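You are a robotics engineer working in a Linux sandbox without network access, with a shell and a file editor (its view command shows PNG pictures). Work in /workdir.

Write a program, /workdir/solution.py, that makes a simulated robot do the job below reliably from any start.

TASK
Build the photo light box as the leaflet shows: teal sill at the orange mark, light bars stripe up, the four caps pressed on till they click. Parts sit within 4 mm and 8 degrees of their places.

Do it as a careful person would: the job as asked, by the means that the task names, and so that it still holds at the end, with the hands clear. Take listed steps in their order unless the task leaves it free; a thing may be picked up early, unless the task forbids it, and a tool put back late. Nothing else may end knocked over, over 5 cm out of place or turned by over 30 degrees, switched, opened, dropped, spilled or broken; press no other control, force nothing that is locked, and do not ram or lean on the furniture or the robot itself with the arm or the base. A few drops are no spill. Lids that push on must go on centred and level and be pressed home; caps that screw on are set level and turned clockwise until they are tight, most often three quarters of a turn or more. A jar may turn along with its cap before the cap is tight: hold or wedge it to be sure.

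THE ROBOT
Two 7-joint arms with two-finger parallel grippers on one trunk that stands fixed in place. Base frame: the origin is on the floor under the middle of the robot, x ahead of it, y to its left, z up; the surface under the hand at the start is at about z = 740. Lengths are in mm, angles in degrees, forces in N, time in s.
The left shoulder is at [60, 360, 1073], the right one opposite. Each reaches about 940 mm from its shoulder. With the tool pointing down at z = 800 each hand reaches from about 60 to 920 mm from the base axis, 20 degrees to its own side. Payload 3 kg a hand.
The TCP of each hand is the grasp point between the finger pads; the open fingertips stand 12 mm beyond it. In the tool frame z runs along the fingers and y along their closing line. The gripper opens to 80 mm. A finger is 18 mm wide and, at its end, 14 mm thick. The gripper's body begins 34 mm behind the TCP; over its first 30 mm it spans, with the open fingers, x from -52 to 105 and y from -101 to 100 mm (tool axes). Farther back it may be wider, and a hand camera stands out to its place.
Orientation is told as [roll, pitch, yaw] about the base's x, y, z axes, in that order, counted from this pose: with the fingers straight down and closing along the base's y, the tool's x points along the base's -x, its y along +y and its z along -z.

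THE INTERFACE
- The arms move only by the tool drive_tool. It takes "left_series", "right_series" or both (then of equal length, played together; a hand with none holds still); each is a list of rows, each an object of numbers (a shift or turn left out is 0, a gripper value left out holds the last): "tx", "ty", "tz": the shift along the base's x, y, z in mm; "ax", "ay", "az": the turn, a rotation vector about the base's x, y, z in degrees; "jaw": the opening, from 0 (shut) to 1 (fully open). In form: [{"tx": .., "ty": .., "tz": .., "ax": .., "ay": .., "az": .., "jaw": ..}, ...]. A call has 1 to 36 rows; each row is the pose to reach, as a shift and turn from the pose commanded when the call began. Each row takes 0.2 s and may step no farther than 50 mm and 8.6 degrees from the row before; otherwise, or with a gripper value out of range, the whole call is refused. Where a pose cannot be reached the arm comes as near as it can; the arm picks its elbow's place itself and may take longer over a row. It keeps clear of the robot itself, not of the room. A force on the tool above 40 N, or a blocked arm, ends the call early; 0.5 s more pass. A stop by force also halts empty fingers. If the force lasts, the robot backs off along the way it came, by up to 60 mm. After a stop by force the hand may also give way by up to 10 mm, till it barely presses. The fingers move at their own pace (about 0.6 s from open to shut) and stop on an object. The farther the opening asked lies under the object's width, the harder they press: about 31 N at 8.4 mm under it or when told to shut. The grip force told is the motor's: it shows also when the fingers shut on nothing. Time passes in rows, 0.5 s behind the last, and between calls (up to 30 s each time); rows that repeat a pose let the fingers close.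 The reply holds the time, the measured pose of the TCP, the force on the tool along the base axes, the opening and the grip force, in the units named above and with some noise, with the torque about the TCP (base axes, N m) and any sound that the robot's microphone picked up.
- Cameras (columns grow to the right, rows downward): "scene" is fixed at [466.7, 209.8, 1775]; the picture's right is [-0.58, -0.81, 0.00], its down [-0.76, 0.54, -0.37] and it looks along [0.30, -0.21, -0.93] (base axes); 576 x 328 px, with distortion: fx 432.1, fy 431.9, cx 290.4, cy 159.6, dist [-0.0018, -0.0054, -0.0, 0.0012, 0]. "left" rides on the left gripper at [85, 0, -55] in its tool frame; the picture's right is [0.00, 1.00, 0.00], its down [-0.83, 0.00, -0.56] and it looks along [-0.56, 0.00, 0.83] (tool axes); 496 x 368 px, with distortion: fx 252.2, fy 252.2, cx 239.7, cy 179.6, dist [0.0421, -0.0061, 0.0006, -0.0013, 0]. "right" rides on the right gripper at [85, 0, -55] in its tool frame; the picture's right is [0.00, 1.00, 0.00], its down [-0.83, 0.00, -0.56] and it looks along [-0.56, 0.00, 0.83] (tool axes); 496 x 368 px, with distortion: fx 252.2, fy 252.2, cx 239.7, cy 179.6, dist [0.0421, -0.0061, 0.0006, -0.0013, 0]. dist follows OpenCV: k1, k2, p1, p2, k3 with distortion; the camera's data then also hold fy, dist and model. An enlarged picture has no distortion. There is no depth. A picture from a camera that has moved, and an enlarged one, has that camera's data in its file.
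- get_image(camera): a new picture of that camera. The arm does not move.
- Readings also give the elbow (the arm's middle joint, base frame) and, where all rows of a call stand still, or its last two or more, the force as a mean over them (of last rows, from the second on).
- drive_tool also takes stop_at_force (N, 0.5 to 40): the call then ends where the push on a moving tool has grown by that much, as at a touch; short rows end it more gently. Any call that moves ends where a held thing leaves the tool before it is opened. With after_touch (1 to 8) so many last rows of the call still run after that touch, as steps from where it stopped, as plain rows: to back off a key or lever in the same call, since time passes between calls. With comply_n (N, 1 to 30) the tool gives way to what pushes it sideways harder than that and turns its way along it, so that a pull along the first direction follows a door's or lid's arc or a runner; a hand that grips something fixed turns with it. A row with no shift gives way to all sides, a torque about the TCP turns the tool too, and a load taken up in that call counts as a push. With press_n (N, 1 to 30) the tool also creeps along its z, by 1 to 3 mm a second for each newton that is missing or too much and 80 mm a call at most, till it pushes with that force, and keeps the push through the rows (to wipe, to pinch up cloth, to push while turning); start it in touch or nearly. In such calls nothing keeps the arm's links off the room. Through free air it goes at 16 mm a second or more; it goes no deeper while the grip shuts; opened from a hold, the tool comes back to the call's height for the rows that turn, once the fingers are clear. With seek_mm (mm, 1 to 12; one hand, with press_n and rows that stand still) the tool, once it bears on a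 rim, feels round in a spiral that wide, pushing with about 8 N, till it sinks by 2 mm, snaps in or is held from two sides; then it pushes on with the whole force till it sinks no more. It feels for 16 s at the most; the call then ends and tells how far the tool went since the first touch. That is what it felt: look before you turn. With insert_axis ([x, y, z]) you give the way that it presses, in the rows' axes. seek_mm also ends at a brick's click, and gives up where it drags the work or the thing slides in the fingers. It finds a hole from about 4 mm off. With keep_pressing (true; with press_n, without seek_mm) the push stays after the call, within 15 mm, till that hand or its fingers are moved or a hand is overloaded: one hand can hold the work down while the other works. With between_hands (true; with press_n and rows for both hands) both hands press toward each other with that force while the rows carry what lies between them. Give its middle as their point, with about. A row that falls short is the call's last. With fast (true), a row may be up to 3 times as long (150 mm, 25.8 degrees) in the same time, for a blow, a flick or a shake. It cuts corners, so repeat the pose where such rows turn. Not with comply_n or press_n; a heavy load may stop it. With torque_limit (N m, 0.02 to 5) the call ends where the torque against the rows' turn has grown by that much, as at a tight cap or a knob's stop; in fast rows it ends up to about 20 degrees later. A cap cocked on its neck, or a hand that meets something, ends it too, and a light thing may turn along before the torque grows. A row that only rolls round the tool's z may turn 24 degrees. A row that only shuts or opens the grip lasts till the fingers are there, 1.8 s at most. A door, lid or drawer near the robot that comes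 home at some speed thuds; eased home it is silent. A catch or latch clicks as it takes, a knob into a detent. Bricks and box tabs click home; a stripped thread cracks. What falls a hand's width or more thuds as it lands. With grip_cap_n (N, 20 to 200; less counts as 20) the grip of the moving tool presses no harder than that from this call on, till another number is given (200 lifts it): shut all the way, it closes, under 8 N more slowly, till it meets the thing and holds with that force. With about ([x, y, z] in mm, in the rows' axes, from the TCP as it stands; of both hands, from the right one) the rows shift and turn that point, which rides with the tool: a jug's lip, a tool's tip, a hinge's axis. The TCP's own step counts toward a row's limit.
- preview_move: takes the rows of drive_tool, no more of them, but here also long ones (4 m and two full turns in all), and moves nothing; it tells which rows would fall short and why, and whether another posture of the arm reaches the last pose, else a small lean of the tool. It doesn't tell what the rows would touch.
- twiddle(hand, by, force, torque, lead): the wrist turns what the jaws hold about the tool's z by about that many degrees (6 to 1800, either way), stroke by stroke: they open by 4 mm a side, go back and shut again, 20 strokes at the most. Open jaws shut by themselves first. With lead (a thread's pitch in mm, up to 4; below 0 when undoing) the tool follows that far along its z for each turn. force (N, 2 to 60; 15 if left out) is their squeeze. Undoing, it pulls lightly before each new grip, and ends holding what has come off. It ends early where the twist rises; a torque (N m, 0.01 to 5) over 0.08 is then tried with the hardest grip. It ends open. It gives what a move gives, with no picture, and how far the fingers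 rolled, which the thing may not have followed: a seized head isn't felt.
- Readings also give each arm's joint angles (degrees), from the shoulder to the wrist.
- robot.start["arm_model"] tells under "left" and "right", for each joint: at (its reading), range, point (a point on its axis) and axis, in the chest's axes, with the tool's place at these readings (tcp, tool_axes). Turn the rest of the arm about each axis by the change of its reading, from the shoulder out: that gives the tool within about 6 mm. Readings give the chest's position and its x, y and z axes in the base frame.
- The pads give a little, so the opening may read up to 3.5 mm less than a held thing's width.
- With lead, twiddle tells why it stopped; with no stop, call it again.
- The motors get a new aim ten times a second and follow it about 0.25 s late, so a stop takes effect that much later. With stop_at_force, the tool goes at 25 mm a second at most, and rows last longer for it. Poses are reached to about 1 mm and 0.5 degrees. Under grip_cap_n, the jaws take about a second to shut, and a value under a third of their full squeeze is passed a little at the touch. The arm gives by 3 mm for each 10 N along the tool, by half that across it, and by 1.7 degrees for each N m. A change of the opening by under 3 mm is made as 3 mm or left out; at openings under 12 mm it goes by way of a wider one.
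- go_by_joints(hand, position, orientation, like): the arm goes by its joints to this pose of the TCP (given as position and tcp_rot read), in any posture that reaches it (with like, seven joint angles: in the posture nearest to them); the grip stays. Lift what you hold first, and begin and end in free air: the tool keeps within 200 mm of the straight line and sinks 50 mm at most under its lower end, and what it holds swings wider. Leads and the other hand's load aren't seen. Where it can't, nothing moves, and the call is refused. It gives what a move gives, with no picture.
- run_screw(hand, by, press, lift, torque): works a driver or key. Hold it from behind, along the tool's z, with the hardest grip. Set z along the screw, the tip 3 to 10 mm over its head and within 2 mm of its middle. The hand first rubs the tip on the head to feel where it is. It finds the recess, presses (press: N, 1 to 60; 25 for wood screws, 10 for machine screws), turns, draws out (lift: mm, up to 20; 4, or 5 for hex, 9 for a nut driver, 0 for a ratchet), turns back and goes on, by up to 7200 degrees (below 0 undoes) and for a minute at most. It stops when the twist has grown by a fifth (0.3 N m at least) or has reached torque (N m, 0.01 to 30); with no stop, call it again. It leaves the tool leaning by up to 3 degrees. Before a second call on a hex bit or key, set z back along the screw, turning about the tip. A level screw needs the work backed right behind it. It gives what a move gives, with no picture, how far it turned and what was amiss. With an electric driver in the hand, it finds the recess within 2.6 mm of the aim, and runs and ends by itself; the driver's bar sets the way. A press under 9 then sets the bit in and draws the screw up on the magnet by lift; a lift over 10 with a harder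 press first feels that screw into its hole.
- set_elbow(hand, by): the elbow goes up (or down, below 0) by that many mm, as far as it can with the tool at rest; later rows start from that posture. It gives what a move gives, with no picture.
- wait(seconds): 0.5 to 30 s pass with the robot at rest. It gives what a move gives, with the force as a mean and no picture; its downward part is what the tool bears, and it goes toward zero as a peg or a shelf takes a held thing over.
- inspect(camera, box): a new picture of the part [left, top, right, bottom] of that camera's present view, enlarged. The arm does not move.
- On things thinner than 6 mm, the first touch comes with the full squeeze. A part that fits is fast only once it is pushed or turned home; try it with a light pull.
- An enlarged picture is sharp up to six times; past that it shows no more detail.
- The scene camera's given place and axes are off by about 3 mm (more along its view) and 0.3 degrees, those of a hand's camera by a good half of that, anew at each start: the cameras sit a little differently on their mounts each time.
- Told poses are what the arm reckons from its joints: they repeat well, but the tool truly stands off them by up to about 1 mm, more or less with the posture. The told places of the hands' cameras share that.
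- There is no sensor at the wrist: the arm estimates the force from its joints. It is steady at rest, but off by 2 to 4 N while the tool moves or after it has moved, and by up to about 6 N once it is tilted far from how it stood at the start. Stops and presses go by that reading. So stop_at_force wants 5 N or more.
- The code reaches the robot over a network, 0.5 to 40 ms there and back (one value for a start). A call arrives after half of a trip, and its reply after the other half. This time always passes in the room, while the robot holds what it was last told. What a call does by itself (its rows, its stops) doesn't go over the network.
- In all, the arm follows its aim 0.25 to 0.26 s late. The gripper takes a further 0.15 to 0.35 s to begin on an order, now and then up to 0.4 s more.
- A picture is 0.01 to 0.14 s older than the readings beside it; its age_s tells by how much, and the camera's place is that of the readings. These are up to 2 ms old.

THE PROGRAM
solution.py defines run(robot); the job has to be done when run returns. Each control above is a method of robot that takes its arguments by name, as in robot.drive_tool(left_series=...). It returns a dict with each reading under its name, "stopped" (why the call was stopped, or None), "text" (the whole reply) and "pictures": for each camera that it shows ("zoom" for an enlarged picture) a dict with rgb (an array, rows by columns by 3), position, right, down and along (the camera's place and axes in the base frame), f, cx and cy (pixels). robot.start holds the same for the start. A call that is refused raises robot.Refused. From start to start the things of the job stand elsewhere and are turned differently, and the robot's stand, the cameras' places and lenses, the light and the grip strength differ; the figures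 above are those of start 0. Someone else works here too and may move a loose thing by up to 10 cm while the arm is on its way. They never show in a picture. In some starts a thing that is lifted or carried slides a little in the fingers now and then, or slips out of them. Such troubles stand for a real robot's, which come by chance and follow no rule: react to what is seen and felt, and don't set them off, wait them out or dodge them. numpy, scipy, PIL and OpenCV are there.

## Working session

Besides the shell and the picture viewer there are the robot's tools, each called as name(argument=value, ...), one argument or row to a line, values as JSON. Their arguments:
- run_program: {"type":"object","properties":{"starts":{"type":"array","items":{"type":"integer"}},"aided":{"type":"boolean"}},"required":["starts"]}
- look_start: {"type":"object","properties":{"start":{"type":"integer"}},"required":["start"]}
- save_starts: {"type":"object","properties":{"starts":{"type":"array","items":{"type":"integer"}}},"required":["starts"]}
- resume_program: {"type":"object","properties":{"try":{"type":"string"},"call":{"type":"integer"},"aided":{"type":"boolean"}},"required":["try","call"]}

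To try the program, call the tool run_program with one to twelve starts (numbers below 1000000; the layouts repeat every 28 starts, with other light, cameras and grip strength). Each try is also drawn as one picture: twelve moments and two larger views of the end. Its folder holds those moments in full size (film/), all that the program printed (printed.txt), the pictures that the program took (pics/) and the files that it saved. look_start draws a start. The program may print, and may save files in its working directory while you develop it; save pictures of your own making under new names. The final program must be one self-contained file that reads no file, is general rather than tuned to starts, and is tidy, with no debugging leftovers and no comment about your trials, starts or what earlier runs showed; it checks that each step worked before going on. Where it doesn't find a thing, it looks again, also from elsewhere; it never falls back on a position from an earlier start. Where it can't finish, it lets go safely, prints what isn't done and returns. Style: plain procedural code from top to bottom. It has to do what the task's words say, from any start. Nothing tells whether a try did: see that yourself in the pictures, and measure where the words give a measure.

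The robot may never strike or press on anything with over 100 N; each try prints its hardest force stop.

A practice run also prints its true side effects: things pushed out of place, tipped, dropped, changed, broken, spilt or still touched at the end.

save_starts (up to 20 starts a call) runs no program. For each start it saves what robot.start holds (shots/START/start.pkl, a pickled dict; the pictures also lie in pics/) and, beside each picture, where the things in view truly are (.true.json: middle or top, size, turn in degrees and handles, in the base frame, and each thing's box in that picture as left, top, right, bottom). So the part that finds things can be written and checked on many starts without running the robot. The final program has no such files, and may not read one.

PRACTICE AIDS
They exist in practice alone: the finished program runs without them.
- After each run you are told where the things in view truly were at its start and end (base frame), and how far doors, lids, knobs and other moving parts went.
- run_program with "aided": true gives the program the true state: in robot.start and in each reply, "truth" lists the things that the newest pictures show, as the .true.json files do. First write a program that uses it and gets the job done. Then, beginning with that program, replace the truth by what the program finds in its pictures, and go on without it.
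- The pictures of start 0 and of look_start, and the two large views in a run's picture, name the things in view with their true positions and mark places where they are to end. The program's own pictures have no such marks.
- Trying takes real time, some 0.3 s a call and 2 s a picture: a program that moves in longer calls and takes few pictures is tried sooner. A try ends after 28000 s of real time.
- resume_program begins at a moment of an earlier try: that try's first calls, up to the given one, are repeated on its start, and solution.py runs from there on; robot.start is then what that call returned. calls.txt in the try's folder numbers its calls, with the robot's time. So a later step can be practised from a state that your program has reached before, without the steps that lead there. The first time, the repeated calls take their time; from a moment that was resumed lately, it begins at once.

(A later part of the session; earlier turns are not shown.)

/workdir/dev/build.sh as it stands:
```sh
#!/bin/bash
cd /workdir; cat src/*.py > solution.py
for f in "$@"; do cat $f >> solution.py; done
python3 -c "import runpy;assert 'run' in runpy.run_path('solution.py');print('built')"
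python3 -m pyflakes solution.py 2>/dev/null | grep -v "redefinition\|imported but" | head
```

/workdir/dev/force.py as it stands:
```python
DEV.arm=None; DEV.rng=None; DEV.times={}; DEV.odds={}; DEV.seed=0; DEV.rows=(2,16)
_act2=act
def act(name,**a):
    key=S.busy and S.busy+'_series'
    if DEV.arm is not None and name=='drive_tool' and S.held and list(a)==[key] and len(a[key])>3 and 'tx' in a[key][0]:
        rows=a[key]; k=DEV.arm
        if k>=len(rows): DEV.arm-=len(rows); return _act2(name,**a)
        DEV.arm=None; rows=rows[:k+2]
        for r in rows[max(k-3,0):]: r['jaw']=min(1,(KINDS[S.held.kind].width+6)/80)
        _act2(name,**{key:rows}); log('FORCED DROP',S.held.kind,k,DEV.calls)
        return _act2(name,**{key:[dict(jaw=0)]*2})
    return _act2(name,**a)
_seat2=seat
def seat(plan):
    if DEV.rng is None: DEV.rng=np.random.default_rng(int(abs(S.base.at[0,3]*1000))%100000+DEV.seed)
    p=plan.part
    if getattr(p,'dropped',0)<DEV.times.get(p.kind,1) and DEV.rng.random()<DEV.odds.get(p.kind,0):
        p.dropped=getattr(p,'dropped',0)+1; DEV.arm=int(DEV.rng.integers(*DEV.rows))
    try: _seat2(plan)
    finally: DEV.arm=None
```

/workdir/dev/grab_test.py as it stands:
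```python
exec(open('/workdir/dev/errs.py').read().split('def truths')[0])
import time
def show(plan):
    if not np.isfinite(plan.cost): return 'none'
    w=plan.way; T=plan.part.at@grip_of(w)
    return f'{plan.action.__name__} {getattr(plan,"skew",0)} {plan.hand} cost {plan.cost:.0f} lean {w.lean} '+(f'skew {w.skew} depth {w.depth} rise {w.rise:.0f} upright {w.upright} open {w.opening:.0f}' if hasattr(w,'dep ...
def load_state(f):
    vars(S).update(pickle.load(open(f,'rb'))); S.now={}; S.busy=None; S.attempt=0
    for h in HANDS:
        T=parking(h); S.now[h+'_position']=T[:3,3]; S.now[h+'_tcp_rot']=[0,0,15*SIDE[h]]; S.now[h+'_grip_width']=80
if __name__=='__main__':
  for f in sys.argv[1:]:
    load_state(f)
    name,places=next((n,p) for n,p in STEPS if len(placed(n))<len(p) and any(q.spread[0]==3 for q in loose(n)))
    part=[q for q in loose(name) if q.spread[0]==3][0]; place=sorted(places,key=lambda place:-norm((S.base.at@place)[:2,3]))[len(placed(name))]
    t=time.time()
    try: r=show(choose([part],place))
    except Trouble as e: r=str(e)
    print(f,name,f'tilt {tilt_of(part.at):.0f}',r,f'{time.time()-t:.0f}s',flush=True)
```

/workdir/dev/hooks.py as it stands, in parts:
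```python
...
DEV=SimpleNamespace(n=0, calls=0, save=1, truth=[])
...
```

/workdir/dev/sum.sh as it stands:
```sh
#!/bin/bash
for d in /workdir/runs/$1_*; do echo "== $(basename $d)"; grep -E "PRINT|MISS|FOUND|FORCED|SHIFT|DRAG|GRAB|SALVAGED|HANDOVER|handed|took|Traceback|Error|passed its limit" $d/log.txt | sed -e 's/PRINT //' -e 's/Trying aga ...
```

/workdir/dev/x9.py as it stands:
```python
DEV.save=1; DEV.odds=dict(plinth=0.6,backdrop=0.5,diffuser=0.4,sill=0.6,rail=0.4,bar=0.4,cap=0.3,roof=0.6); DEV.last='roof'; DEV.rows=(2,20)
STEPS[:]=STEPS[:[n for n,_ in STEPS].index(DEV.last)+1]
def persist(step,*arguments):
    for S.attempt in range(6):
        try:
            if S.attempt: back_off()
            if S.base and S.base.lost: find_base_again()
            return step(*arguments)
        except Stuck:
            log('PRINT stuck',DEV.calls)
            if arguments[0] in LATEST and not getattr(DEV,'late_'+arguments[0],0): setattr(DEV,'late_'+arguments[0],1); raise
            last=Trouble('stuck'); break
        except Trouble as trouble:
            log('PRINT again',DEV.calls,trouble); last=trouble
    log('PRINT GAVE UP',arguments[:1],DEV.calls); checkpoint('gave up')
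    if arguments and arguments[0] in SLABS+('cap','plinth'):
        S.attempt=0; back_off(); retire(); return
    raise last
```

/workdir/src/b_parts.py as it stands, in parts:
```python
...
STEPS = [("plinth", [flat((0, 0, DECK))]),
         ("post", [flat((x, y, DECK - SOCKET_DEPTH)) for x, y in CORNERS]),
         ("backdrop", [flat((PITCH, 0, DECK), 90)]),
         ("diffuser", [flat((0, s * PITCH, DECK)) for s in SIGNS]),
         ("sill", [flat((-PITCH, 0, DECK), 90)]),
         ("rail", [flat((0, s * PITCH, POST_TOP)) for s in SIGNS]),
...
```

```bash
cd /workdir; dev/sum.sh 054 | grep -v "is built"; grep -hE "PLAN (backdrop|diffuser)" runs/054_*/log.txt | awk '{$3="";$4="";print}' | sort | uniq -c | sort -rn | head -14; awk '/checkpoint backdrop/,/FOUND diffuser/' runs/054_start235/log.txt | cut -c1-150 | tail -12;  awk '/checkpoint cap call 7[0-9][0-9]/,/FOUND roof/' runs/054_start237/log.txt | cut -c1-150 | tail -8;  awk '/checkpoint cap call 8[0-9][0-9]/,/FOUND roof/' runs/054_start235/log.txt | cut -c1-150 | tail -8
```

```text
== 054_start234
the base is not where it was.
  choose took 7s
== 054_start235
  choose took 12s
the diffuser is not where it was.
FOUND diffuser [771.95 208.24 800.19] tilt 4 17s ('err', ([-0.05,  0.24,  0.19]), 4)
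  choose took 6s
FOUND rail [666.4  196.78 759.68] tilt 1 43s ('err', ([ 0.4 , -0.22, -0.32]), 0)
the roof is not where it was.
FOUND roof [ 816.03 -410.66  760.94] tilt 0 14s ('err', ([ 0.03,  0.34, -0.06]), 0)
== 054_start236
  choose took 15s
  choose took 5s
FOUND rail [655.52 344.89 760.58] tilt 1 42s ('err', ([ 0.52, -0.11,  0.58]), 0)
FOUND bar [ 596.03 -288.13  760.83] tilt 0 117s ('err', ([ 0.03, -0.13, -0.17]), 0)
== 054_start237
  choose took 10s
the roof is not where it was.
FOUND roof [ 729.1  -388.51  761.25] tilt 0 18s ('err', ([ 0.1 , -0.51,  0.25]), 0)
== 054_start238
  choose took 7s
== 054_start239
the base is not where it was.
  choose took 14s
== 054_start240
  choose took 15s
== 054_start241
  choose took 9s
  choose took 5s
FOUND roof [ 807.85 -470.71  758.37] tilt 3 18s ('err', ([-1.15,  1.29,  0.37]), 3)
== 054_start242
  choose took 11s
== 054_start243
FOUND post [784.85 117.75 827.98] tilt 0 96s ('err', ([0.85, 0.75, 0.98]), 0)
  choose took 7s
     16 PLAN diffuser   0 [ 0. 0. 83.] 0 0
      4 PLAN diffuser   -10 [-15. 0. 83.] 0 0
      3 PLAN backdrop   0 [ 0. 0. 83.] -4 0
      1 PLAN diffuser   0 [-15. 0. 83.] 0 0
      1 PLAN backdrop   0 [-30. 0. 89.] 8 0
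      1 PLAN backdrop   0 [-15. 0. 95.] 12 0
      1 PLAN backdrop   0 [-15. 0. 83.] 4 0
      1 PLAN backdrop   0 [ 0. 0. 83.] 4 0
      1 PLAN backdrop   -20 [-15. 0. 99.] 8 0
      1 PLAN backdrop   -10 [-30. 0. 95.] 8 0
      1 PLAN backdrop   -10 [-15. 0. 89.] 4 0
== checkpoint backdrop call 296 t 352.5
  choose took 12s
PLAN diffuser left 0.9 -10 [-15.   0.  83.] 0 0
  fit125 measure sup 0.38 at [767.73 203.93 747.7 ] d [3.81 3.17 0.11] [-0.    0.15 -0.71]
PRINT Trying again: the diffuser is not where it was.
== checkpoint lost diffuser call 302 t 367.5
FOUND diffuser [771.95 208.24 800.19] tilt 4 17s ('err', array([-0.05,  0.24,  0.19]), 4)
  fit260 measure sup 0.85 at [711.98 -93.2  886.74] d [-0.49  0.88  0.19] [-0.04  0.23  0.42]
  fit261 measure sup 0.84 at [564.74 -66.91 887.11] d [-0.57  0.42  0.95] [0.3  0.25 0.23]
PLAN roof right 0.1 0 [ 0.  0. 20.] 0 0
  fit262 measure sup 0.46 at [ 792.01 -422.21  748.89] d [-1.35 -2.63  0.58] [-1.67 -1.06 -1.12]
  fit263 measure sup 0.25 at [ 792.59 -420.77  750.27] d [-1.33  0.67  1.43] [-0.32  0.22  0.02]
PRINT Trying again: the roof is not where it was.
== checkpoint lost roof call 751 t 902.6
FOUND roof [ 729.1  -388.51  761.25] tilt 0 18s ('err', array([ 0.1 , -0.51,  0.25]), 0)
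  fit263 measure sup 0.93 at [651.34 -16.88 878.04] d [0.16 0.09 0.09] [-0.63 -0.02 -0.34]
  fit264 measure sup 0.89 at [729.52 -88.01 886.44] d [-0.21  0.89  0.36] [-0.11  0.21 -0.39]
  fit265 measure sup 0.90 at [580.49 -96.32 886.11] d [0.29 0.29 0.32] [ 0.31  0.08 -0.14]
PLAN roof right 0.1 0 [ 0.  0. 20.] 0 0
  fit266 measure sup 0.38 at [ 817.43 -463.15  746.42] d [ 1.18 -2.05 -1.16] [ 1.32 -0.13  0.86]
PRINT Trying again: the roof is not where it was.
== checkpoint lost roof call 843 t 1032.5
FOUND roof [ 816.03 -410.66  760.94] tilt 0 14s ('err', array([ 0.03,  0.34, -0.06]), 0)
```

```bash
cd /workdir && cp -r src dev/src_bak8 && cat > dev/x13.py <<'E'
DEV.odds=dict(post=0.25,backdrop=0.7,diffuser=0.5); DEV.rows=(2,14); STEPS[:]=[s for s in STEPS if s[0] in ('plinth','post','backdrop','diffuser')]+[("rail",[])]
E
dev/build.sh dev/hooks.py dev/force.py dev/x9.py dev/x13.py
```

```text
built
```

run_program(
  starts=[252,253,254,255,256,257,258,259],
  aided=true,
)

```text
start 252: the program ran to its end; ended at 742 s after 461 calls; force stops 0; side effects: none; picture: runs/055_start252/film.png
truly, at the start (base frame, mm): light box base middle [710.0, -36.0, 762.0], turned -98.0 degrees; show plinth middle [743.0, 144.0, 759.0], turned 163.0 degrees; grooved post middle [872.0, 125.0, 827.0], turned -92.0 degrees; grooved post middle [855.0, -198.0, 827.0], turned -90.0 degrees; grooved post middle [802.0, 127.0, 827.0], turned -92.0 degrees; grooved post middle [785.0, -198.0, 827.0], turned -90.0 degrees; backdrop panel middle [880.0, 291.0, 800.0], turned -92.0 degrees; diffuser panel middle [825.0, 293.0, 800.0], turned -92.0 degrees; diffuser panel middle [770.0, 295.0, 800.0], turned -92.0 degrees; front sill middle [718.0,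 297.0, 762.0], turned -92.0 degrees; side rail middle [669.0, 277.0, 760.0], turned -92.0 degrees; light bar middle [647.0, -310.0, 761.0], turned -90.0 degrees; side rail middle [617.0, 279.0, 760.0], turned -92.0 degrees; light bar middle [595.0, -310.0, 761.0], turned -90.0 degrees; diffuser roof middle [812.0, -355.0, 761.0], turned -90.0 degrees; corner cap middle [772.0, -233.0, 755.0], turned -12.0 degrees
truly, at the end (base frame, mm): light box base middle [661.0, -16.0, 762.0], turned -98.0 degrees; show plinth middle [661.0, -16.0, 783.0], turned -72.0 degrees; grooved post middle [597.0, 69.0, 825.0], turned -99.0 degrees; grooved post middle [724.0, -101.0, 825.0], turned -98.0 degrees; grooved post middle [790.0, 23.0, 752.0], turned 88.0 degrees; grooved post middle [746.0, 47.0, 825.0], turned -98.0 degrees; diffuser panel middle [825.0, 293.0, 800.0], turned -92.0 degrees; diffuser panel middle [770.0, 295.0, 800.0], turned -92.0 degrees; front sill middle [718.0, 297.0, 762.0], turned -92.0 degrees; side rail middle [669.0, 277.0, 760.0], turned -92.0 degrees; light bar middle [647.0, -310.0, 761.0], turned -90.0 degrees; side rail middle [617.0, 279.0, 760.0], turned -92.0 degrees; light bar middle [595.0, -310.0, 761.0], turned -90.0 degrees; diffuser roof middle [812.0, -355.0, 761.0], turned -90.0 degrees; corner cap middle [772.0, -233.0, 755.0], turned -12.0 degrees; corner cap middle [684.0, -256.0, 755.0], turned 171.0 degrees
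457 Stopped, as stuck. Not yet in place: post, backdrop, diffuser.

start 253: the program ran to its end; ended at 470 s after 323 calls; force stops 0; side effects: none; picture: runs/055_start253/film.png
truly, at the start (base frame, mm): light box base middle [746.0, -94.0, 762.0], turned -93.0 degrees; show plinth middle [694.0, 134.0, 759.0], turned 72.0 degrees; grooved post middle [831.0, 92.0, 827.0], turned -96.0 degrees; grooved post middle [832.0, -254.0, 827.0], turned -91.0 degrees; grooved post middle [762.0, 99.0, 827.0], turned -96.0 degrees; grooved post middle [762.0, -252.0, 827.0], turned -91.0 degrees; backdrop panel middle [852.0, 257.0, 800.0], turned -96.0 degrees; diffuser panel middle [797.0, 263.0, 800.0], turned -96.0 degrees; diffuser panel middle [742.0, 269.0, 800.0], turned -96.0 degrees; front sill middle [691.0, 275.0, 762.0], turned -96.0 degrees; side rail middle [641.0, 259.0, 760.0], turned -96.0 degrees; light bar middle [621.0, -361.0, 761.0], turned -91.0 degrees; side rail middle [589.0, 265.0, 760.0], turned -96.0 degrees; light bar middle [569.0, -360.0, 761.0], turned -91.0 degrees; diffuser roof middle [785.0, -410.0, 761.0], turned -91.0 degrees; corner cap middle [724.0, -300.0, 755.0], turned -151.0 degrees
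truly, at the end (base frame, mm): light box base middle [631.0, -31.0, 762.0], turned -101.0 degrees; show plinth middle [631.0, -31.0, 783.0], turned 29.0 degrees; grooved post middle [572.0, 57.0, 825.0], turned -101.0 degrees; grooved post middle [837.0, -132.0, 749.0], turned 86.0 degrees; grooved post middle [719.0, 28.0, 825.0], turned -101.0 degrees; grooved post middle [691.0, -119.0, 825.0], turned -101.0 degrees; backdrop panel middle [852.0, 257.0, 800.0], turned -96.0 degrees; diffuser panel middle [797.0, 263.0, 800.0], turned -96.0 degrees; diffuser panel middle [742.0, 269.0, 800.0], turned -96.0 degrees; front sill middle [691.0, 275.0, 762.0], turned -96.0 degrees; side rail middle [641.0, 259.0, 760.0], turned -96.0 degrees; light bar middle [621.0, -361.0, 761.0], turned -91.0 degrees; side rail middle [589.0, 265.0, 760.0], turned -96.0 degrees; light bar middle [569.0, -360.0, 761.0], turned -91.0 degrees; diffuser roof middle [785.0, -410.0, 761.0], turned -91.0 degrees; corner cap middle [724.0, -300.0, 755.0], turned -151.0 degrees
319 Stopped, as stuck. Not yet in place: post, backdrop, diffuser.

start 254: the program ran to its end; ended at 718 s after 546 calls; force stops 0; side effects: none; picture: runs/055_start254/film.png
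truly, at the start (base frame, mm): light box base middle [696.0, -91.0, 762.0], turned -92.0 degrees; show plinth middle [724.0, 110.0, 759.0], turned -58.0 degrees; grooved post middle [871.0, 81.0, 827.0], turned -85.0 degrees; grooved post middle [849.0, -256.0, 827.0], turned -86.0 degrees; grooved post middle [802.0, 75.0, 827.0], turned -85.0 degrees; grooved post middle [779.0, -261.0, 827.0], turned -86.0 degrees; backdrop panel middle [859.0, 248.0, 800.0], turned -85.0 degrees; diffuser panel middle [804.0, 243.0, 800.0], turned -85.0 degrees; diffuser panel middle [749.0, 238.0, 800.0], turned -85.0 degrees; front sill middle [697.0, 234.0, 762.0], turned -85.0 degrees; side rail middle [651.0, 208.0, 760.0], turned -85.0 degrees; light bar middle [649.0, -381.0, 761.0], turned -86.0 degrees; side rail middle [600.0, 204.0, 760.0], turned -85.0 degrees; light bar middle [597.0, -385.0, 761.0], turned -86.0 degrees; diffuser roof middle [816.0, -416.0, 761.0], turned -86.0 degrees; corner cap middle [816.0, -268.0, 755.0], turned 20.0 degrees
truly, at the end (base frame, mm): light box base middle [640.0, -81.0, 762.0], turned -95.0 degrees; show plinth middle [640.0, -81.0, 783.0], turned -15.0 degrees; grooved post middle [572.0, 0.0, 825.0], turned -95.0 degrees; grooved post middle [722.0, -12.0, 825.0], turned -95.0 degrees; grooved post middle [559.0, -149.0, 825.0], turned -95.0 degrees; grooved post middle [709.0, -162.0, 825.0], turned -95.0 degrees; backdrop panel middle [715.0, -86.0, 824.0], turned -95.0 degrees; diffuser panel middle [647.0, -6.0, 824.0], turned -5.0 degrees; diffuser panel middle [633.0, -156.0, 824.0], turned -5.0 degrees; front sill middle [698.0, 234.0, 762.0], turned -85.0 degrees; side rail middle [653.0, 208.0, 760.0],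 turned -85.0 degrees; light bar middle [649.0, -381.0, 761.0], turned -86.0 degrees; side rail middle [601.0, 203.0, 760.0], turned -84.0 degrees; light bar middle [597.0, -385.0, 761.0], turned -86.0 degrees; diffuser roof middle [816.0, -416.0, 761.0], turned -86.0 degrees; corner cap middle [816.0, -268.0, 755.0], turned 20.0 degrees
542 The light box is built.

start 255: the program ran to its end; ended at 1550 s after 1062 calls; force stops 0; side effects: none; picture: runs/055_start255/film.png
truly, at the start (base frame, mm): light box base middle [700.0, -91.0, 762.0], turned -99.0 degrees; show plinth middle [722.0, 94.0, 759.0], turned -90.0 degrees; grooved post middle [872.0, 82.0, 827.0], turned -90.0 degrees; grooved post middle [832.0, -260.0, 827.0], turned -84.0 degrees; grooved post middle [802.0, 82.0, 827.0], turned -90.0 degrees; grooved post middle [762.0, -267.0, 827.0], turned -84.0 degrees; backdrop panel middle [874.0, 249.0, 800.0], turned -90.0 degrees; diffuser panel middle [819.0, 249.0, 800.0], turned -90.0 degrees; diffuser panel middle [764.0, 249.0, 800.0], turned -90.0 degrees; front sill middle [711.0, 249.0, 762.0], turned -90.0 degrees; side rail middle [663.0, 227.0, 760.0], turned -90.0 degrees; light bar middle [637.0, -393.0, 761.0], turned -84.0 degrees; side rail middle [611.0, 227.0, 760.0], turned -90.0 degrees; light bar middle [585.0, -399.0, 761.0], turned -84.0 degrees; diffuser roof middle [806.0, -421.0, 761.0], turned -84.0 degrees; corner cap middle [753.0, -303.0, 755.0], turned 2.0 degrees
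truly, at the end (base frame, mm): light box base middle [635.0, -66.0, 762.0], turned -101.0 degrees; show plinth middle [636.0, -66.0, 783.0], turned -147.0 degrees; grooved post middle [547.0, -125.0, 825.0], turned -101.0 degrees; grooved post middle [576.0, 21.0, 825.0], turned 169.0 degrees; grooved post middle [695.0, -154.0, 825.0], turned -101.0 degrees; grooved post middle [724.0, -7.0, 825.0], turned -101.0 degrees; backdrop panel middle [709.0, -81.0, 824.0], turned 79.0 degrees; diffuser panel middle [650.0, 7.0, 824.0], turned 169.0 degrees; diffuser panel middle [622.0, -141.0, 824.0], turned 169.0 degrees; front sill middle [713.0, 249.0, 762.0], turned -90.0 degrees; side rail middle [665.0, 228.0, 760.0], turned -90.0 degrees; light bar middle [637.0, -393.0, 761.0], turned -84.0 degrees; light bar middle [585.0, -399.0, 761.0], turned -84.0 degrees; diffuser roof middle [806.0, -421.0, 761.0], turned -84.0 degrees; corner cap middle [753.0, -303.0, 755.0], turned 2.0 degrees; corner cap middle [688.0, -353.0, 755.0], turned -84.0 degrees
1058 The light box is built.

start 256: the program ran to its end; ended at 627 s after 499 calls; force stops 0; side effects: none; picture: runs/055_start256/film.png
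truly, at the start (base frame, mm): light box base middle [709.0, -96.0, 762.0], turned -89.0 degrees; show plinth middle [569.0, 108.0, 757.0], turned -92.0 degrees; grooved post middle [856.0, 73.0, 827.0], turned -94.0 degrees; grooved post middle [855.0, -248.0, 827.0], turned -90.0 degrees; grooved post middle [786.0, 78.0, 827.0], turned -94.0 degrees; grooved post middle [785.0, -248.0, 827.0], turned -90.0 degrees; backdrop panel middle [869.0, 240.0, 800.0], turned -94.0 degrees; diffuser panel middle [814.0, 243.0, 800.0], turned -94.0 degrees; diffuser panel middle [760.0, 247.0, 800.0], turned -94.0 degrees; front sill middle [708.0, 250.0, 762.0], turned -94.0 degrees; side rail middle [658.0, 232.0, 760.0], turned -94.0 degrees; light bar middle [647.0, -360.0, 761.0], turned -90.0 degrees; side rail middle [606.0, 236.0, 760.0], turned -94.0 degrees; light bar middle [595.0, -360.0, 761.0], turned -90.0 degrees; diffuser roof middle [812.0, -405.0, 761.0], turned -90.0 degrees; corner cap middle [753.0, -284.0, 755.0], turned -142.0 degrees
truly, at the end (base frame, mm): light box base middle [652.0, -61.0, 762.0], turned -90.0 degrees; show plinth middle [652.0, -61.0, 783.0], turned -123.0 degrees; grooved post middle [577.0, 14.0, 825.0], turned -90.0 degrees; grooved post middle [727.0, 15.0, 825.0], turned -90.0 degrees; grooved post middle [577.0, -136.0, 825.0], turned -90.0 degrees; grooved post middle [727.0, -136.0, 825.0], turned -90.0 degrees; backdrop panel middle [728.0, -61.0, 824.0], turned -90.0 degrees; diffuser panel middle [653.0, 15.0, 824.0], turned 0.0 degrees; diffuser panel middle [653.0, -136.0, 824.0], turned 0.0 degrees; front sill middle [708.0, 250.0, 762.0], turned -94.0 degrees; side rail middle [658.0, 232.0, 760.0],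 turned -94.0 degrees; light bar middle [647.0, -360.0, 761.0], turned -90.0 degrees; side rail middle [607.0, 236.0, 760.0], turned -94.0 degrees; light bar middle [595.0, -360.0, 761.0], turned -90.0 degrees; diffuser roof middle [812.0, -405.0, 761.0], turned -90.0 degrees; corner cap middle [753.0, -284.0, 755.0], turned -142.0 degrees
495 The light box is built.

start 257: the program ran to its end; ended at 456 s after 391 calls; force stops 0; side effects: none; picture: runs/055_start257/film.png
truly, at the start (base frame, mm): light box base middle [649.0, 391.0, 762.0], turned -40.0 degrees; show plinth middle [500.0, 494.0, 759.0], turned -50.0 degrees; grooved post middle [623.0, 580.0, 827.0], turned -50.0 degrees; grooved post middle [863.0, 352.0, 827.0], turned -50.0 degrees; grooved post middle [569.0, 536.0, 827.0], turned -50.0 degrees; grooved post middle [810.0, 307.0, 827.0], turned -50.0 degrees; backdrop panel middle [518.0, 710.0, 800.0], turned -50.0 degrees; diffuser panel middle [476.0, 675.0, 800.0], turned -50.0 degrees; diffuser panel middle [433.0, 640.0, 800.0], turned -50.0 degrees; front sill middle [393.0, 607.0, 762.0], turned -50.0 degrees; side rail middle [370.0, 560.0, 760.0], turned -50.0 degrees; light bar middle [777.0, 133.0, 761.0], turned -50.0 degrees; side rail middle [329.0, 527.0, 760.0], turned -50.0 degrees; light bar middle [737.0, 99.0, 761.0], turned -50.0 degrees; diffuser roof middle [932.0, 205.0, 761.0], turned -50.0 degrees; corner cap middle [798.0, 246.0, 755.0], turned -46.0 degrees
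truly, at the end (base frame, mm): light box base middle [649.0, 391.0, 762.0], turned -40.0 degrees; show plinth middle [650.0, 391.0, 783.0], turned -91.0 degrees; grooved post middle [755.0, 400.0, 825.0], turned -130.0 degrees; grooved post middle [544.0, 383.0, 825.0], turned -130.0 degrees; grooved post middle [641.0, 497.0, 825.0], turned -40.0 degrees; grooved post middle [658.0, 285.0, 825.0], turned -130.0 degrees; backdrop panel middle [698.0, 448.0, 824.0], turned -40.0 degrees; diffuser panel middle [593.0, 441.0, 824.0], turned 50.0 degrees; diffuser panel middle [707.0, 343.0, 824.0], turned 50.0 degrees; front sill middle [393.0, 607.0, 762.0], turned -50.0 degrees; side rail middle [369.0, 560.0, 760.0], turned -50.0 degrees; light bar middle [777.0, 133.0, 761.0], turned -50.0 degrees; side rail middle [329.0, 527.0, 760.0], turned -50.0 degrees; light bar middle [737.0, 99.0, 761.0], turned -50.0 degrees; diffuser roof middle [932.0, 205.0, 761.0], turned -50.0 degrees; corner cap middle [798.0, 246.0, 755.0], turned -46.0 degrees
387 The light box is built.

start 258: the program ran to its end; ended at 673 s after 539 calls; force stops 0; side effects: none; picture: runs/055_start258/film.png
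truly, at the start (base frame, mm): light box base middle [745.0, -36.0, 762.0], turned 82.0 degrees; show plinth middle [746.0, 156.0, 759.0], turned -93.0 degrees; grooved post middle [895.0, 136.0, 827.0], turned -93.0 degrees; grooved post middle [905.0, -198.0, 827.0], turned -90.0 degrees; grooved post middle [825.0, 140.0, 827.0], turned -93.0 degrees; grooved post middle [835.0, -198.0, 827.0], turned -90.0 degrees; backdrop panel middle [906.0, 303.0, 800.0], turned -93.0 degrees; diffuser panel middle [852.0, 306.0, 800.0], turned -93.0 degrees; diffuser panel middle [797.0, 309.0, 800.0], turned -93.0 degrees; front sill middle [745.0, 312.0, 762.0], turned -93.0 degrees; side rail middle [695.0, 294.0, 760.0], turned -93.0 degrees; light bar middle [697.0, -310.0, 761.0], turned -90.0 degrees; side rail middle [643.0, 296.0, 760.0], turned -93.0 degrees; light bar middle [645.0, -310.0, 761.0], turned -90.0 degrees; diffuser roof middle [862.0, -355.0, 761.0], turned -90.0 degrees; corner cap middle [792.0, -197.0, 755.0], turned 179.0 degrees
truly, at the end (base frame, mm): light box base middle [696.0, 0.0, 762.0], turned 81.0 degrees; show plinth middle [696.0, 0.0, 783.0], turned -124.0 degrees; grooved post middle [633.0, 86.0, 825.0], turned -99.0 degrees; grooved post middle [611.0, -63.0, 825.0], turned -99.0 degrees; grooved post middle [782.0, 63.0, 825.0], turned -99.0 degrees; grooved post middle [759.0, -85.0, 825.0], turned -99.0 degrees; backdrop panel middle [622.0, 11.0, 824.0], turned -99.0 degrees; diffuser panel middle [685.0, -73.0, 824.0], turned -9.0 degrees; diffuser panel middle [708.0, 74.0, 824.0], turned -9.0 degrees; front sill middle [744.0, 312.0, 762.0], turned -94.0 degrees; side rail middle [695.0, 294.0, 760.0], turned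 -93.0 degrees; light bar middle [697.0, -310.0, 761.0], turned -90.0 degrees; side rail middle [643.0, 297.0, 760.0], turned -93.0 degrees; light bar middle [645.0, -310.0, 761.0], turned -90.0 degrees; diffuser roof middle [862.0, -355.0, 761.0], turned -90.0 degrees; corner cap middle [792.0, -197.0, 755.0], turned 179.0 degrees
535 The light box is built.

start 259: the program ran to its end; ended at 695 s after 541 calls; force stops 0; side effects: none; picture: runs/055_start259/film.png
truly, at the start (base frame, mm): light box base middle [764.0, -91.0, 762.0], turned -92.0 degrees; show plinth middle [578.0, 97.0, 759.0], turned 112.0 degrees; grooved post middle [829.0, 71.0, 827.0], turned -96.0 degrees; grooved post middle [856.0, -262.0, 827.0], turned -91.0 degrees; grooved post middle [759.0, 78.0, 827.0], turned -96.0 degrees; grooved post middle [786.0, -261.0, 827.0], turned -91.0 degrees; backdrop panel middle [848.0, 237.0, 800.0], turned -96.0 degrees; diffuser panel middle [793.0, 242.0, 800.0], turned -96.0 degrees; diffuser panel middle [739.0, 248.0, 800.0], turned -96.0 degrees; front sill middle [687.0, 253.0, 762.0], turned -96.0 degrees; side rail middle [637.0, 237.0, 760.0], turned -96.0 degrees; light bar middle [646.0, -370.0, 761.0], turned -91.0 degrees; side rail middle [585.0, 242.0, 760.0], turned -96.0 degrees; light bar middle [594.0, -369.0, 761.0], turned -91.0 degrees; diffuser roof middle [810.0, -418.0, 761.0], turned -91.0 degrees; corner cap middle [725.0, -279.0, 755.0], turned 95.0 degrees
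truly, at the end (base frame, mm): light box base middle [619.0, -53.0, 762.0], turned -103.0 degrees; show plinth middle [619.0, -52.0, 783.0], turned 82.0 degrees; grooved post middle [530.0, -109.0, 825.0], turned -103.0 degrees; grooved post middle [563.0, 37.0, 825.0], turned -13.0 degrees; grooved post middle [709.0, 4.0, 825.0], turned -103.0 degrees; grooved post middle [676.0, -142.0, 825.0], turned -103.0 degrees; backdrop panel middle [693.0, -69.0, 824.0], turned 77.0 degrees; diffuser panel middle [603.0, -125.0, 824.0], turned -13.0 degrees; diffuser panel middle [637.0, 21.0, 824.0], turned -13.0 degrees; front sill middle [683.0, 253.0, 762.0], turned -96.0 degrees; side rail middle [634.0, 237.0, 760.0], turned -96.0 degrees; light bar middle [646.0, -370.0, 761.0], turned -91.0 degrees; side rail middle [582.0, 242.0, 760.0], turned -96.0 degrees; light bar middle [594.0, -369.0, 761.0], turned -91.0 degrees; diffuser roof middle [810.0, -418.0, 761.0], turned -91.0 degrees; corner cap middle [725.0, -279.0, 755.0], turned 95.0 degrees
537 The light box is built.
```

```bash
cd /workdir; dev/sum.sh 055 | grep -v "is built\|choose took" | cut -c1-135; cat dev/map.py | head -30
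```

```text
== 055_start252
FOUND post [789.87  21.97 752.63] tilt 93 163s ('err', ([-0.13, -1.03,  0.63]), 94)
FORCED DROP post 4 192
FOUND post [ 784.21 -198.62  827.93] tilt 0 154s ('err', ([-0.79, -0.62,  0.93]), 0)
again 239 the post is not where it was
FOUND post [ 854.78 -198.03  827.45] tilt 0 105s ('err', ([-0.22, -0.03,  0.45]), 0)
FORCED DROP post 7 325
FOUND post [ 770.61 -134.44  819.93] tilt 0 55s ('err', ([-0.39, -0.44,  0.93]), 0)
FOUND post [790.09  22.05 752.6 ] tilt 93 70s ('err', ([ 0.09, -0.95,  0.6 ]), 94)
stuck 457
GAVE UP ('post',) 457
Stopped, as stuck. Not yet in place: post, backdrop, diffuser.
== 055_start253
FORCED DROP post 12 209
FOUND post [ 837.42 -132.59  749.06] tilt 90 189s ('err', ([ 0.42, -0.59,  0.06]), 90)
FOUND post [ 837.37 -132.38  748.35] tilt 90 89s ('err', ([ 0.37, -0.38, -0.65]), 90)
stuck 319
GAVE UP ('post',) 319
Stopped, as stuck. Not yet in place: post, backdrop, diffuser.
== 055_start254
FORCED DROP post 4 219
FOUND post [801.68  76.07 828.  ] tilt 0 170s ('err', ([0.68, 0.07, 1.  ]), 0)
FORCED DROP post 5 302
FOUND post [871.87  81.24 827.88] tilt 0 146s ('err', ([0.87, 0.24, 0.88]), 0)
FORCED DROP backdrop 2 386
FOUND backdrop [868.07 246.57 800.65] tilt 7 20s ('err', ([0.07, 0.57, 0.65]), 7)
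== 055_start255
FORCED DROP post 2 170
FOUND post [ 815.49 -160.57  752.8 ] tilt 94 183s ('err', ([0.49, 0.43, 0.8 ]), 94)
SHIFT post right 39.4 -90 [-6.  0. 85.] 0 0
FOUND post [667.27  96.46 757.3 ] tilt 90 159s ('err', ([ 0.27, -0.54,  0.3 ]), 90)
SHIFT post left 8.1 65 [  8.16   0.   128.8 ] 0 0
FOUND post [725.89  98.8  828.13] tilt 0 86s ('err', ([ 0.89, -0.2 ,  1.13]), 0)
FORCED DROP post 3 397
FOUND post [873.04  81.91 827.96] tilt 0 64s ('err', ([ 1.04, -0.09,  0.96]), 0)
FORCED DROP backdrop 8 481
FOUND backdrop [905.79 280.92 743.27] tilt 84 14s ('err', ([  0.79,  -1.08, -13.73]), 108)
FOUND backdrop [906.06 282.15 757.87] tilt 72 30s ('err', ([1.06, 0.15, 0.87]), 108)
GRAB backdrop left cost 17 skew 50 lean 20 depth 17 rise 65 upright True open 40 tooltilt 29 edge [854.9  336.52 774.08] call 584
SALVAGED 611
FORCED DROP diffuser 4 660
FOUND diffuser [792.46 249.05 804.8 ] tilt 28 15s ('err', ([0.46, 0.05, 0.8 ]), 29)
again 708 the diffuser is not where it was
FOUND diffuser [829.75 248.15 800.72] tilt 7 13s ('err', ([0.75, 0.15, 0.72]), 7)
GRAB diffuser left cost 23 skew 55 lean 20 depth 17 rise 54 upright False open 45 tooltilt 48 edge [786.33 318.54 793.46] call 744
again 759 the diffuser is not where it was
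FOUND diffuser [773.63 241.47 765.95] tilt 80 14s ('err', ([0.63, 0.47, 0.95]), 80)
GRAB diffuser left cost 29 skew 65 lean 0 depth 12 rise 125 upright False open 44 tooltilt 27 edge [811.78 310.89 772.07] call 835
again 853 the diffuser is not where it was
FOUND diffuser [776.27 222.6  763.97] tilt 90 16s ('err', ([1.27, 0.6 , 0.97]), 90)
DRAG diffuser left by [ -1.72 -44.97   0.  ] open 0 tooltilt 0 call 889
FOUND diffuser [774.78 177.38 760.96] tilt 90 16s ('err', ([ 0.78,  0.38, -0.04]), 90)
GRAB diffuser left cost 24 skew 55 lean 0 depth 12 rise 103 upright False open 34 tooltilt 26 edge [777.24 246.   771.69] call 930
again 944 the diffuser is not where it was
FOUND diffuser [773.59 166.96 759.53] tilt 90 16s ('err', ([ 0.59, -0.04,  0.53]), 90)
GRAB diffuser left cost 28 skew 50 lean 0 depth 7 rise 99 upright False open 25 tooltilt 32 edge [775.06 235.78 769.12] call 980
HANDOVER left 994
  handed 2.6
HANDOVER right 1008
  handed 2.6
SALVAGED 1033
== 055_start256
FORCED DROP post 5 207
FOUND post [786.82  77.4  827.96] tilt 0 177s ('err', ([-0.18, -0.6 ,  0.96]), 0)
FORCED DROP diffuser 3 370
FOUND diffuser [763.65 245.83 801.59] tilt 0 22s ('err', ([ 0.65, -0.17,  1.59]), 0)
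== 055_start257
FORCED DROP backdrop 3 230
FOUND backdrop [528.38 693.72 800.01] tilt 7 25s ('err', ([-0.62, -0.28,  0.01]), 7)
== 055_start258
FORCED DROP backdrop 13 271
FOUND backdrop [934.67 277.63 768.45] tilt 68 29s ('err', ([-6.33,  2.63, 12.45]), 107)
FOUND backdrop [940.23 273.99 752.11] tilt 77 26s ('err', ([-0.77, -1.01, -3.89]), 107)
stuck 341
DRAG backdrop left by [-32.69 -30.93   0.  ] open 0 tooltilt 36 call 434
FOUND backdrop [912.6  241.54 762.17] tilt 89 24s ('err', ([-0.4 , -0.46,  0.17]), 91)
GRAB backdrop left cost 18 skew -60 lean 0 depth 12 rise 89 upright True open 38 tooltilt 31 edge [867.55 302.32 772.78] call 475
SALVAGED 504
== 055_start259
FORCED DROP backdrop 3 268
FOUND backdrop [855.01 239.16 763.4 ] tilt 89 33s ('err', ([0.01, 0.16, 0.4 ]), 90)
DRAG backdrop left by [ 4.72 44.75  0.  ] open 0 tooltilt 18 call 306
FOUND backdrop [888.13 278.83 756.31] tilt 73 31s ('err', ([-0.87,  0.83,  0.31]), 73)
GRAB backdrop left cost 14 skew 55 lean 20 depth 17 rise 69 upright True open 45 tooltilt 26 edge [845.72 340.44 771.89] call 348
SALVAGED 373
FORCED DROP diffuser 2 412
FOUND diffuser [734.9  240.44 799.75] tilt 7 29s ('err', ([-0.1 ,  0.44, -0.25]), 7)
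exec(open('/workdir/dev/grab_test.py').read().split("if __name__")[0])
def draw(f,size=400):
    load_state(f); P=[q for q in S.parts if q.spread[0]==3 and q.place is None]; c=P[-1].at[:2,3] if P else S.base.at[:2,3]
    c=(c+S.base.at[:2,3]*0.3)/1.3; im=np.full((size,size,3),235,np.uint8); k=size/520
    def poly(solid,col,t):
        p=(corners([solid])[:,:2]-c)[:,::-1]*-k+size/2; cv2.polylines(im,[cv2.convexHull((p*16).astype(np.int32))],True,col,t,cv2.LINE_AA,4)
    for s in S.furniture[1:]: poly(s,(90,150,180),1)
    for q in S.parts:
        for s in moved(q.at,KINDS[q.kind].solids): poly(s,(0,0,255) if any(q is p for p in P) else (0,0,0),1)
    for h in HANDS:
        cv2.circle(im,tuple(((S.shoulder[h][:2]-c)[::-1]*-k+size/2).astype(int).tolist()),int(790*k),(0,160,0),1)
    cv2.putText(im,f[5:-4][-22:]+' '+' '.join(f'{p.kind} {tilt_of(p.at):.0f} z{(p.at@KINDS[p.kind].solids[0][0])[2,3]:.0f}' for p in P),(2,12),0,0.38,(255,0,255),1); return im
ims=[draw(f) for f in sys.argv[1:]]; n=min(4,len(ims)); ims+=[ims[0]*0]*(-len(ims)%n)
cv2.imwrite('/tmp/m.png',np.vstack([np.hstack(ims[i:i+n]) for i in range(0,len(ims),n)]))
```

```bash
cd /workdir && ls && wc -l src/*.py && cat dev/build.sh && cat src/a_doc.py src/b_parts.py
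```

```text
dev
m.png
m0.png
m1.png
m2.png
o1.txt
o2.txt
pics
runs
shots
solution.py
src
start0
    10 src/a_doc.py
   120 src/a_geom.py
   170 src/b_parts.py
   141 src/c_fit.py
   299 src/d_arm.py
   344 src/e_look.py
   212 src/e_lost.py
   316 src/f_plan.py
   514 src/g_build.py
   127 src/h_run.py
  2253 total
#!/bin/bash
cd /workdir; cat src/*.py > solution.py
for f in "$@"; do cat $f >> solution.py; done
python3 -c "import runpy;assert 'run' in runpy.run_path('solution.py');print('built')"
python3 -m pyflakes solution.py 2>/dev/null | grep -v "redefinition\|imported but" | head
"""Builds the photo light box in the order of its leaflet.

The hands' cameras first find the base, its orange mark and the two trays. Then, part by part: a hand and a grip
are chosen, the part is measured from close by and taken, measured again between the fingers, lowered into its
place under a force limit and checked by sight. Caps are pressed till they click. A part that has been moved or
has slipped out is looked for, stood up again if need be, and put in afresh.

Lengths are in mm, angles in degrees, forces in N.
"""

# ---------------------------------------------------------------- the kit
# Each part has its origin in the middle of its underside, z up and x along its length. An outline gives,
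# for an eye in that frame, rows of (edge point, edge direction) and the solids that may hide them.

TABLE = 740.0
FELT = TABLE + 8
DECK = 32.0             # the top of the base
PITCH = 75.0            # from the middle of the base to a socket, along each side
SHOULDER = 131.7        # the length of a post without its pin
POST_LENGTH = 159.0
SOCKET_DEPTH = 26.0
POST_TOP = DECK - SOCKET_DEPTH + SHOULDER
SIGNS = (-1, 1)


def line(a, b, count):
    a, b = np.array(a, float), np.array(b, float)
    return np.c_[a + (b - a) * (np.arange(count)[:, None] + 0.5) / count, np.tile(unit(b - a), (count, 1))]


def rectangle(x, y, z, counts, trim, middle=(0, 0)):
    rows = np.vstack([line((trim - x, s * y, z), (x - trim, s * y, z), counts[0]) for s in SIGNS]
                     + [line((s * x, trim - y, z), (s * x, y - trim, z), counts[1]) for s in SIGNS])
    return rows + np.r_[middle, 0, 0, 0, 0]


def ring(radius, z, count, x=0.0):
    t = np.arange(count) * 2 * np.pi / count
    return np.c_[x + radius * np.cos(t), radius * np.sin(t), np.full(count, z), -np.sin(t), np.cos(t), 0 * t]


def flanks(radius, z, count, eye):
    """The two lines along which the eye sees an upright cylinder end."""
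    angles = np.arctan2(eye[1], eye[0]) + np.arccos(radius / max(norm(eye[:2]), radius)) * np.array(SIGNS)
    return np.vstack([line((x, y, z[0]), (x, y, z[1]), count)
                      for x, y in zip(radius * np.cos(angles), radius * np.sin(angles))])


def all_round(rows):
    return np.vstack([np.c_[put(T, rows[:, :3]), put(T, rows[:, 3:])]
                      for T in (spun(yaw) for yaw in (0, 90, 180, 270))])


def fixed(rows, solids=()):
    return lambda eye: (np.vstack(rows), solids)


def facing(rim, eye):
    """Which points of a rectangle about the origin lie over a side that the eye sees."""
    return dot(rim[:, :2] * (1 - np.abs(rim[:, 3:5])), eye[:2] - rim[:, :2])[:, 0] > 0


SOCKET_EDGES = rectangle(9.5, 9.5, DECK, (8, 8), 1.2, (PITCH, PITCH))
BASE_EDGES = [all_round(SOCKET_EDGES), line((-87.1, -48, DECK), (-87.1, 48, DECK), 20),
              *(line((-93.5, s * 49.75, DECK), (-88, s * 49.75, DECK), 3) for s in SIGNS)]
POST_EDGES = all_round(np.vstack(
    [line((9, 9, 3), (9, 9, SHOULDER - 2), 30), line((4.5, -1.8, SHOULDER), (4.5, 1.8, SHOULDER), 3)]
    + [rows for s in SIGNS for rows in (line((9, s * 2.3, 3), (9, s * 2.3, SHOULDER - 2), 16),
                                        line((9, s * 2.8, SHOULDER), (9, s * 8.5, SHOULDER), 5),
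                                        line((5, s * 2.3, SHOULDER), (8.5, s * 2.3, SHOULDER), 3),
                                        line((9, s * 2.8, 0), (9, s * 8.5, 0), 6))]))
POST_BODY = [block((i * 2.3, i * 9), (j * 2.3, j * 9), (0, SHOULDER)) for i in SIGNS for j in SIGNS] + [
    block(4.5, 4.5, (0, SHOULDER)), drum(4, (SHOULDER, POST_LENGTH - 2.3))]


def base_outline(eye):
    rim = rectangle(95, 95, DECK, (36, 36), 9)
    return np.vstack(BASE_EDGES + [rim[~facing(rim, eye)]]), ()


def pin_outline(eye):
    return np.vstack([ring(1.75, POST_LENGTH, 8), ring(4, POST_LENGTH - 2.3, 20),
                      flanks(4, (SHOULDER + 2, POST_LENGTH - 3), 9, eye)]), POST_BODY


def post_outline(eye):
    return np.vstack([POST_EDGES, pin_outline(eye)[0]]), POST_BODY


def round_outline(radius, top_radius, foot, rim, top, hole=4.5):
    return lambda eye: (np.vstack([ring(top_radius, top, 36), ring(radius, rim, 36), ring(radius, foot, 36),
                                   ring(hole, foot, 24), flanks(radius, (foot + 1, rim - 1), 6, eye)]),
                        [drum(radius, (foot, rim))])


def slab_outline(height):
    return fixed([rectangle(69.45, 1.5, z, (24, 30), 0.4) for z in (0, height)]
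                 + [line((i * 69.45, j * 1.5, 1), (i * 69.45, j * 1.5, height - 1), 14) for i in SIGNS for j in SIGNS],
                 [block(69.45, 1.5, (0, height))])


def beam_outline(height, above=(), below=()):
    """The edges of the face that the eye sees, with the marks on it; from the side, also the other face's near edge."""
    def outline(eye):
        z, marks = (height, above) if eye[2] > height / 2 else (0, below)
        rows = [rectangle(87, 11, z, (36, 8), 4), ring(4.7, z, 20, PITCH), ring(4.7, z, 20, -PITCH), *marks]
        if abs(eye[1]) > 1.5 * abs(eye[2]):
            rows.append(line((-83, 11 * np.sign(eye[1]), height - z), (83, 11 * np.sign(eye[1]), height - z), 36))
        return np.vstack(rows), ()
    return outline


def plinth_outline(eye):
    rows = [ring(24, 22, 48), ring(26, 22, 48), ring(27, 0, 48), flanks(27, (1, 20), 6, eye)]
    return np.vstack(rows), [drum(26.8, (0, 21))]


def roof_outline(eye):
    rows, knob = round_outline(11, 9.1, 14, 23.7, 26)(eye)
    rim = rectangle(84, 62, 8, (30, 24), 2)
    rim[facing(rim, eye), 2] = 5
    return np.vstack([rim, rows[36:]]), knob


def kind(outline, solids, width, grip_height, turns, rest, tips):
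    """width and grip_height: where the pads take it; turns: how many turns about z look alike;
    rest: its height on the tray; tips: its points that have to meet something."""
    return SimpleNamespace(outline=outline, solids=solids, width=width, grip_height=grip_height, turns=turns,
                           rest=rest, tips=np.array(tips, float))


MIDDLE, ENDS, HOLES = [(0, 0, 0)], [(-69.5, 0, 0), (69.5, 0, 0)], [(-PITCH, 0, 0), (PITCH, 0, 0)]
KINDS = dict(
    base=kind(base_outline, [block(95, 95, (0, DECK)), drum(5, (DECK, 44))], 10, 42, 1, TABLE, MIDDLE),
    plinth=kind(plinth_outline, [drum(27, (0, 22))], 54, 15, 24, FELT, MIDDLE),
    post=kind(post_outline, [block(9, 9, (0, SHOULDER)), drum(4, (SHOULDER, POST_LENGTH))], 18, 125, 4, FELT, MIDDLE),
    backdrop=kind(slab_outline(105), [block(69.5, 1.5, (0, 105))], 3, 95, 2, FELT, ENDS),
    diffuser=kind(slab_outline(105), [block(69.5, 1.5, (0, 105))], 3, 95, 2, FELT, ENDS),
    sill=kind(slab_outline(28), [block(69.5, 1.5, (0, 28))], 3, 19, 2, FELT, ENDS),
    rail=kind(beam_outline(8), [block(87, 11, (0, 8))], 22, 4, 2, FELT + 8, HOLES),
    bar=kind(beam_outline(10, [rectangle(40.1, 3, 10, (16, 4), 0.7)], [rectangle(58, 6, 0, (20, 4), 0.7)]),
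             [block(87, 11, (0, 10))], 22, 5, 2, FELT + 8, HOLES),
    cap=kind(round_outline(9, 7, 0.2, 12, 14), [drum(9, (0, 14))], 18, 10, 24, FELT, MIDDLE),
    roof=kind(roof_outline, [block(84, 62, (5, 8)), drum(11, (8, 26))], 22, 20, 2, FELT,
              [(-84, 0, 0), (84, 0, 0)]))
PANELS = ("backdrop", "diffuser")
SLABS = PANELS + ("sill",)
BEAMS = ("rail", "bar")

# The two trays, each named for the parts in its first two rests. x runs from the first rest to the back.
TRAYS = dict(
    rail=dict(x=(-20, 290), y=(-173, 107), loose=dict(plinth=1),
              holds=[("rail", 0, 0), ("rail", 52, 0), ("sill", 100.4, 21), ("diffuser", 150.4, 21),
                     ("diffuser", 205.4, 21), ("backdrop", 260.4, 21), ("post", 190, -146), ("post", 260, -146)]),
    bar=dict(x=(-20, 290), y=(-140, 140), loose=dict(cap=4, roof=1),
             holds=[("bar", 0, 0), ("bar", 52, 0), ("post", 190, 112), ("post", 260, 112)]))


def holder_solids(name):
    if name == "post":
        return [block(15, 15, (0, 17))]
    if name in SLABS:
        return [block((s * 38, s * 53), 8, (0, 11)) for s in SIGNS]
    return [block((s * 38, s * 54), 10, (0, 8)) for s in SIGNS]


# The leaflet's steps: each kind of part and its places. The base's x runs from the orange mark to the back.
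CORNERS = [(i * PITCH, j * PITCH) for i in SIGNS for j in SIGNS]
STEPS = [("plinth", [flat((0, 0, DECK))]),
         ("post", [flat((x, y, DECK - SOCKET_DEPTH)) for x, y in CORNERS]),
         ("backdrop", [flat((PITCH, 0, DECK), 90)]),
         ("diffuser", [flat((0, s * PITCH, DECK)) for s in SIGNS]),
         ("sill", [flat((-PITCH, 0, DECK), 90)]),
         ("rail", [flat((0, s * PITCH, POST_TOP)) for s in SIGNS]),
         ("bar", [flat((s * PITCH, 0, POST_TOP + 8), 90) for s in SIGNS]),
         ("cap", [flat((x, y, POST_TOP + 18)) for x, y in CORNERS]),
         ("roof", [flat((0, 0, POST_TOP + 3), 90)])]
LATEST = dict(plinth="backdrop", backdrop="rail", diffuser="rail")     # the step before which such a part has to be in
```

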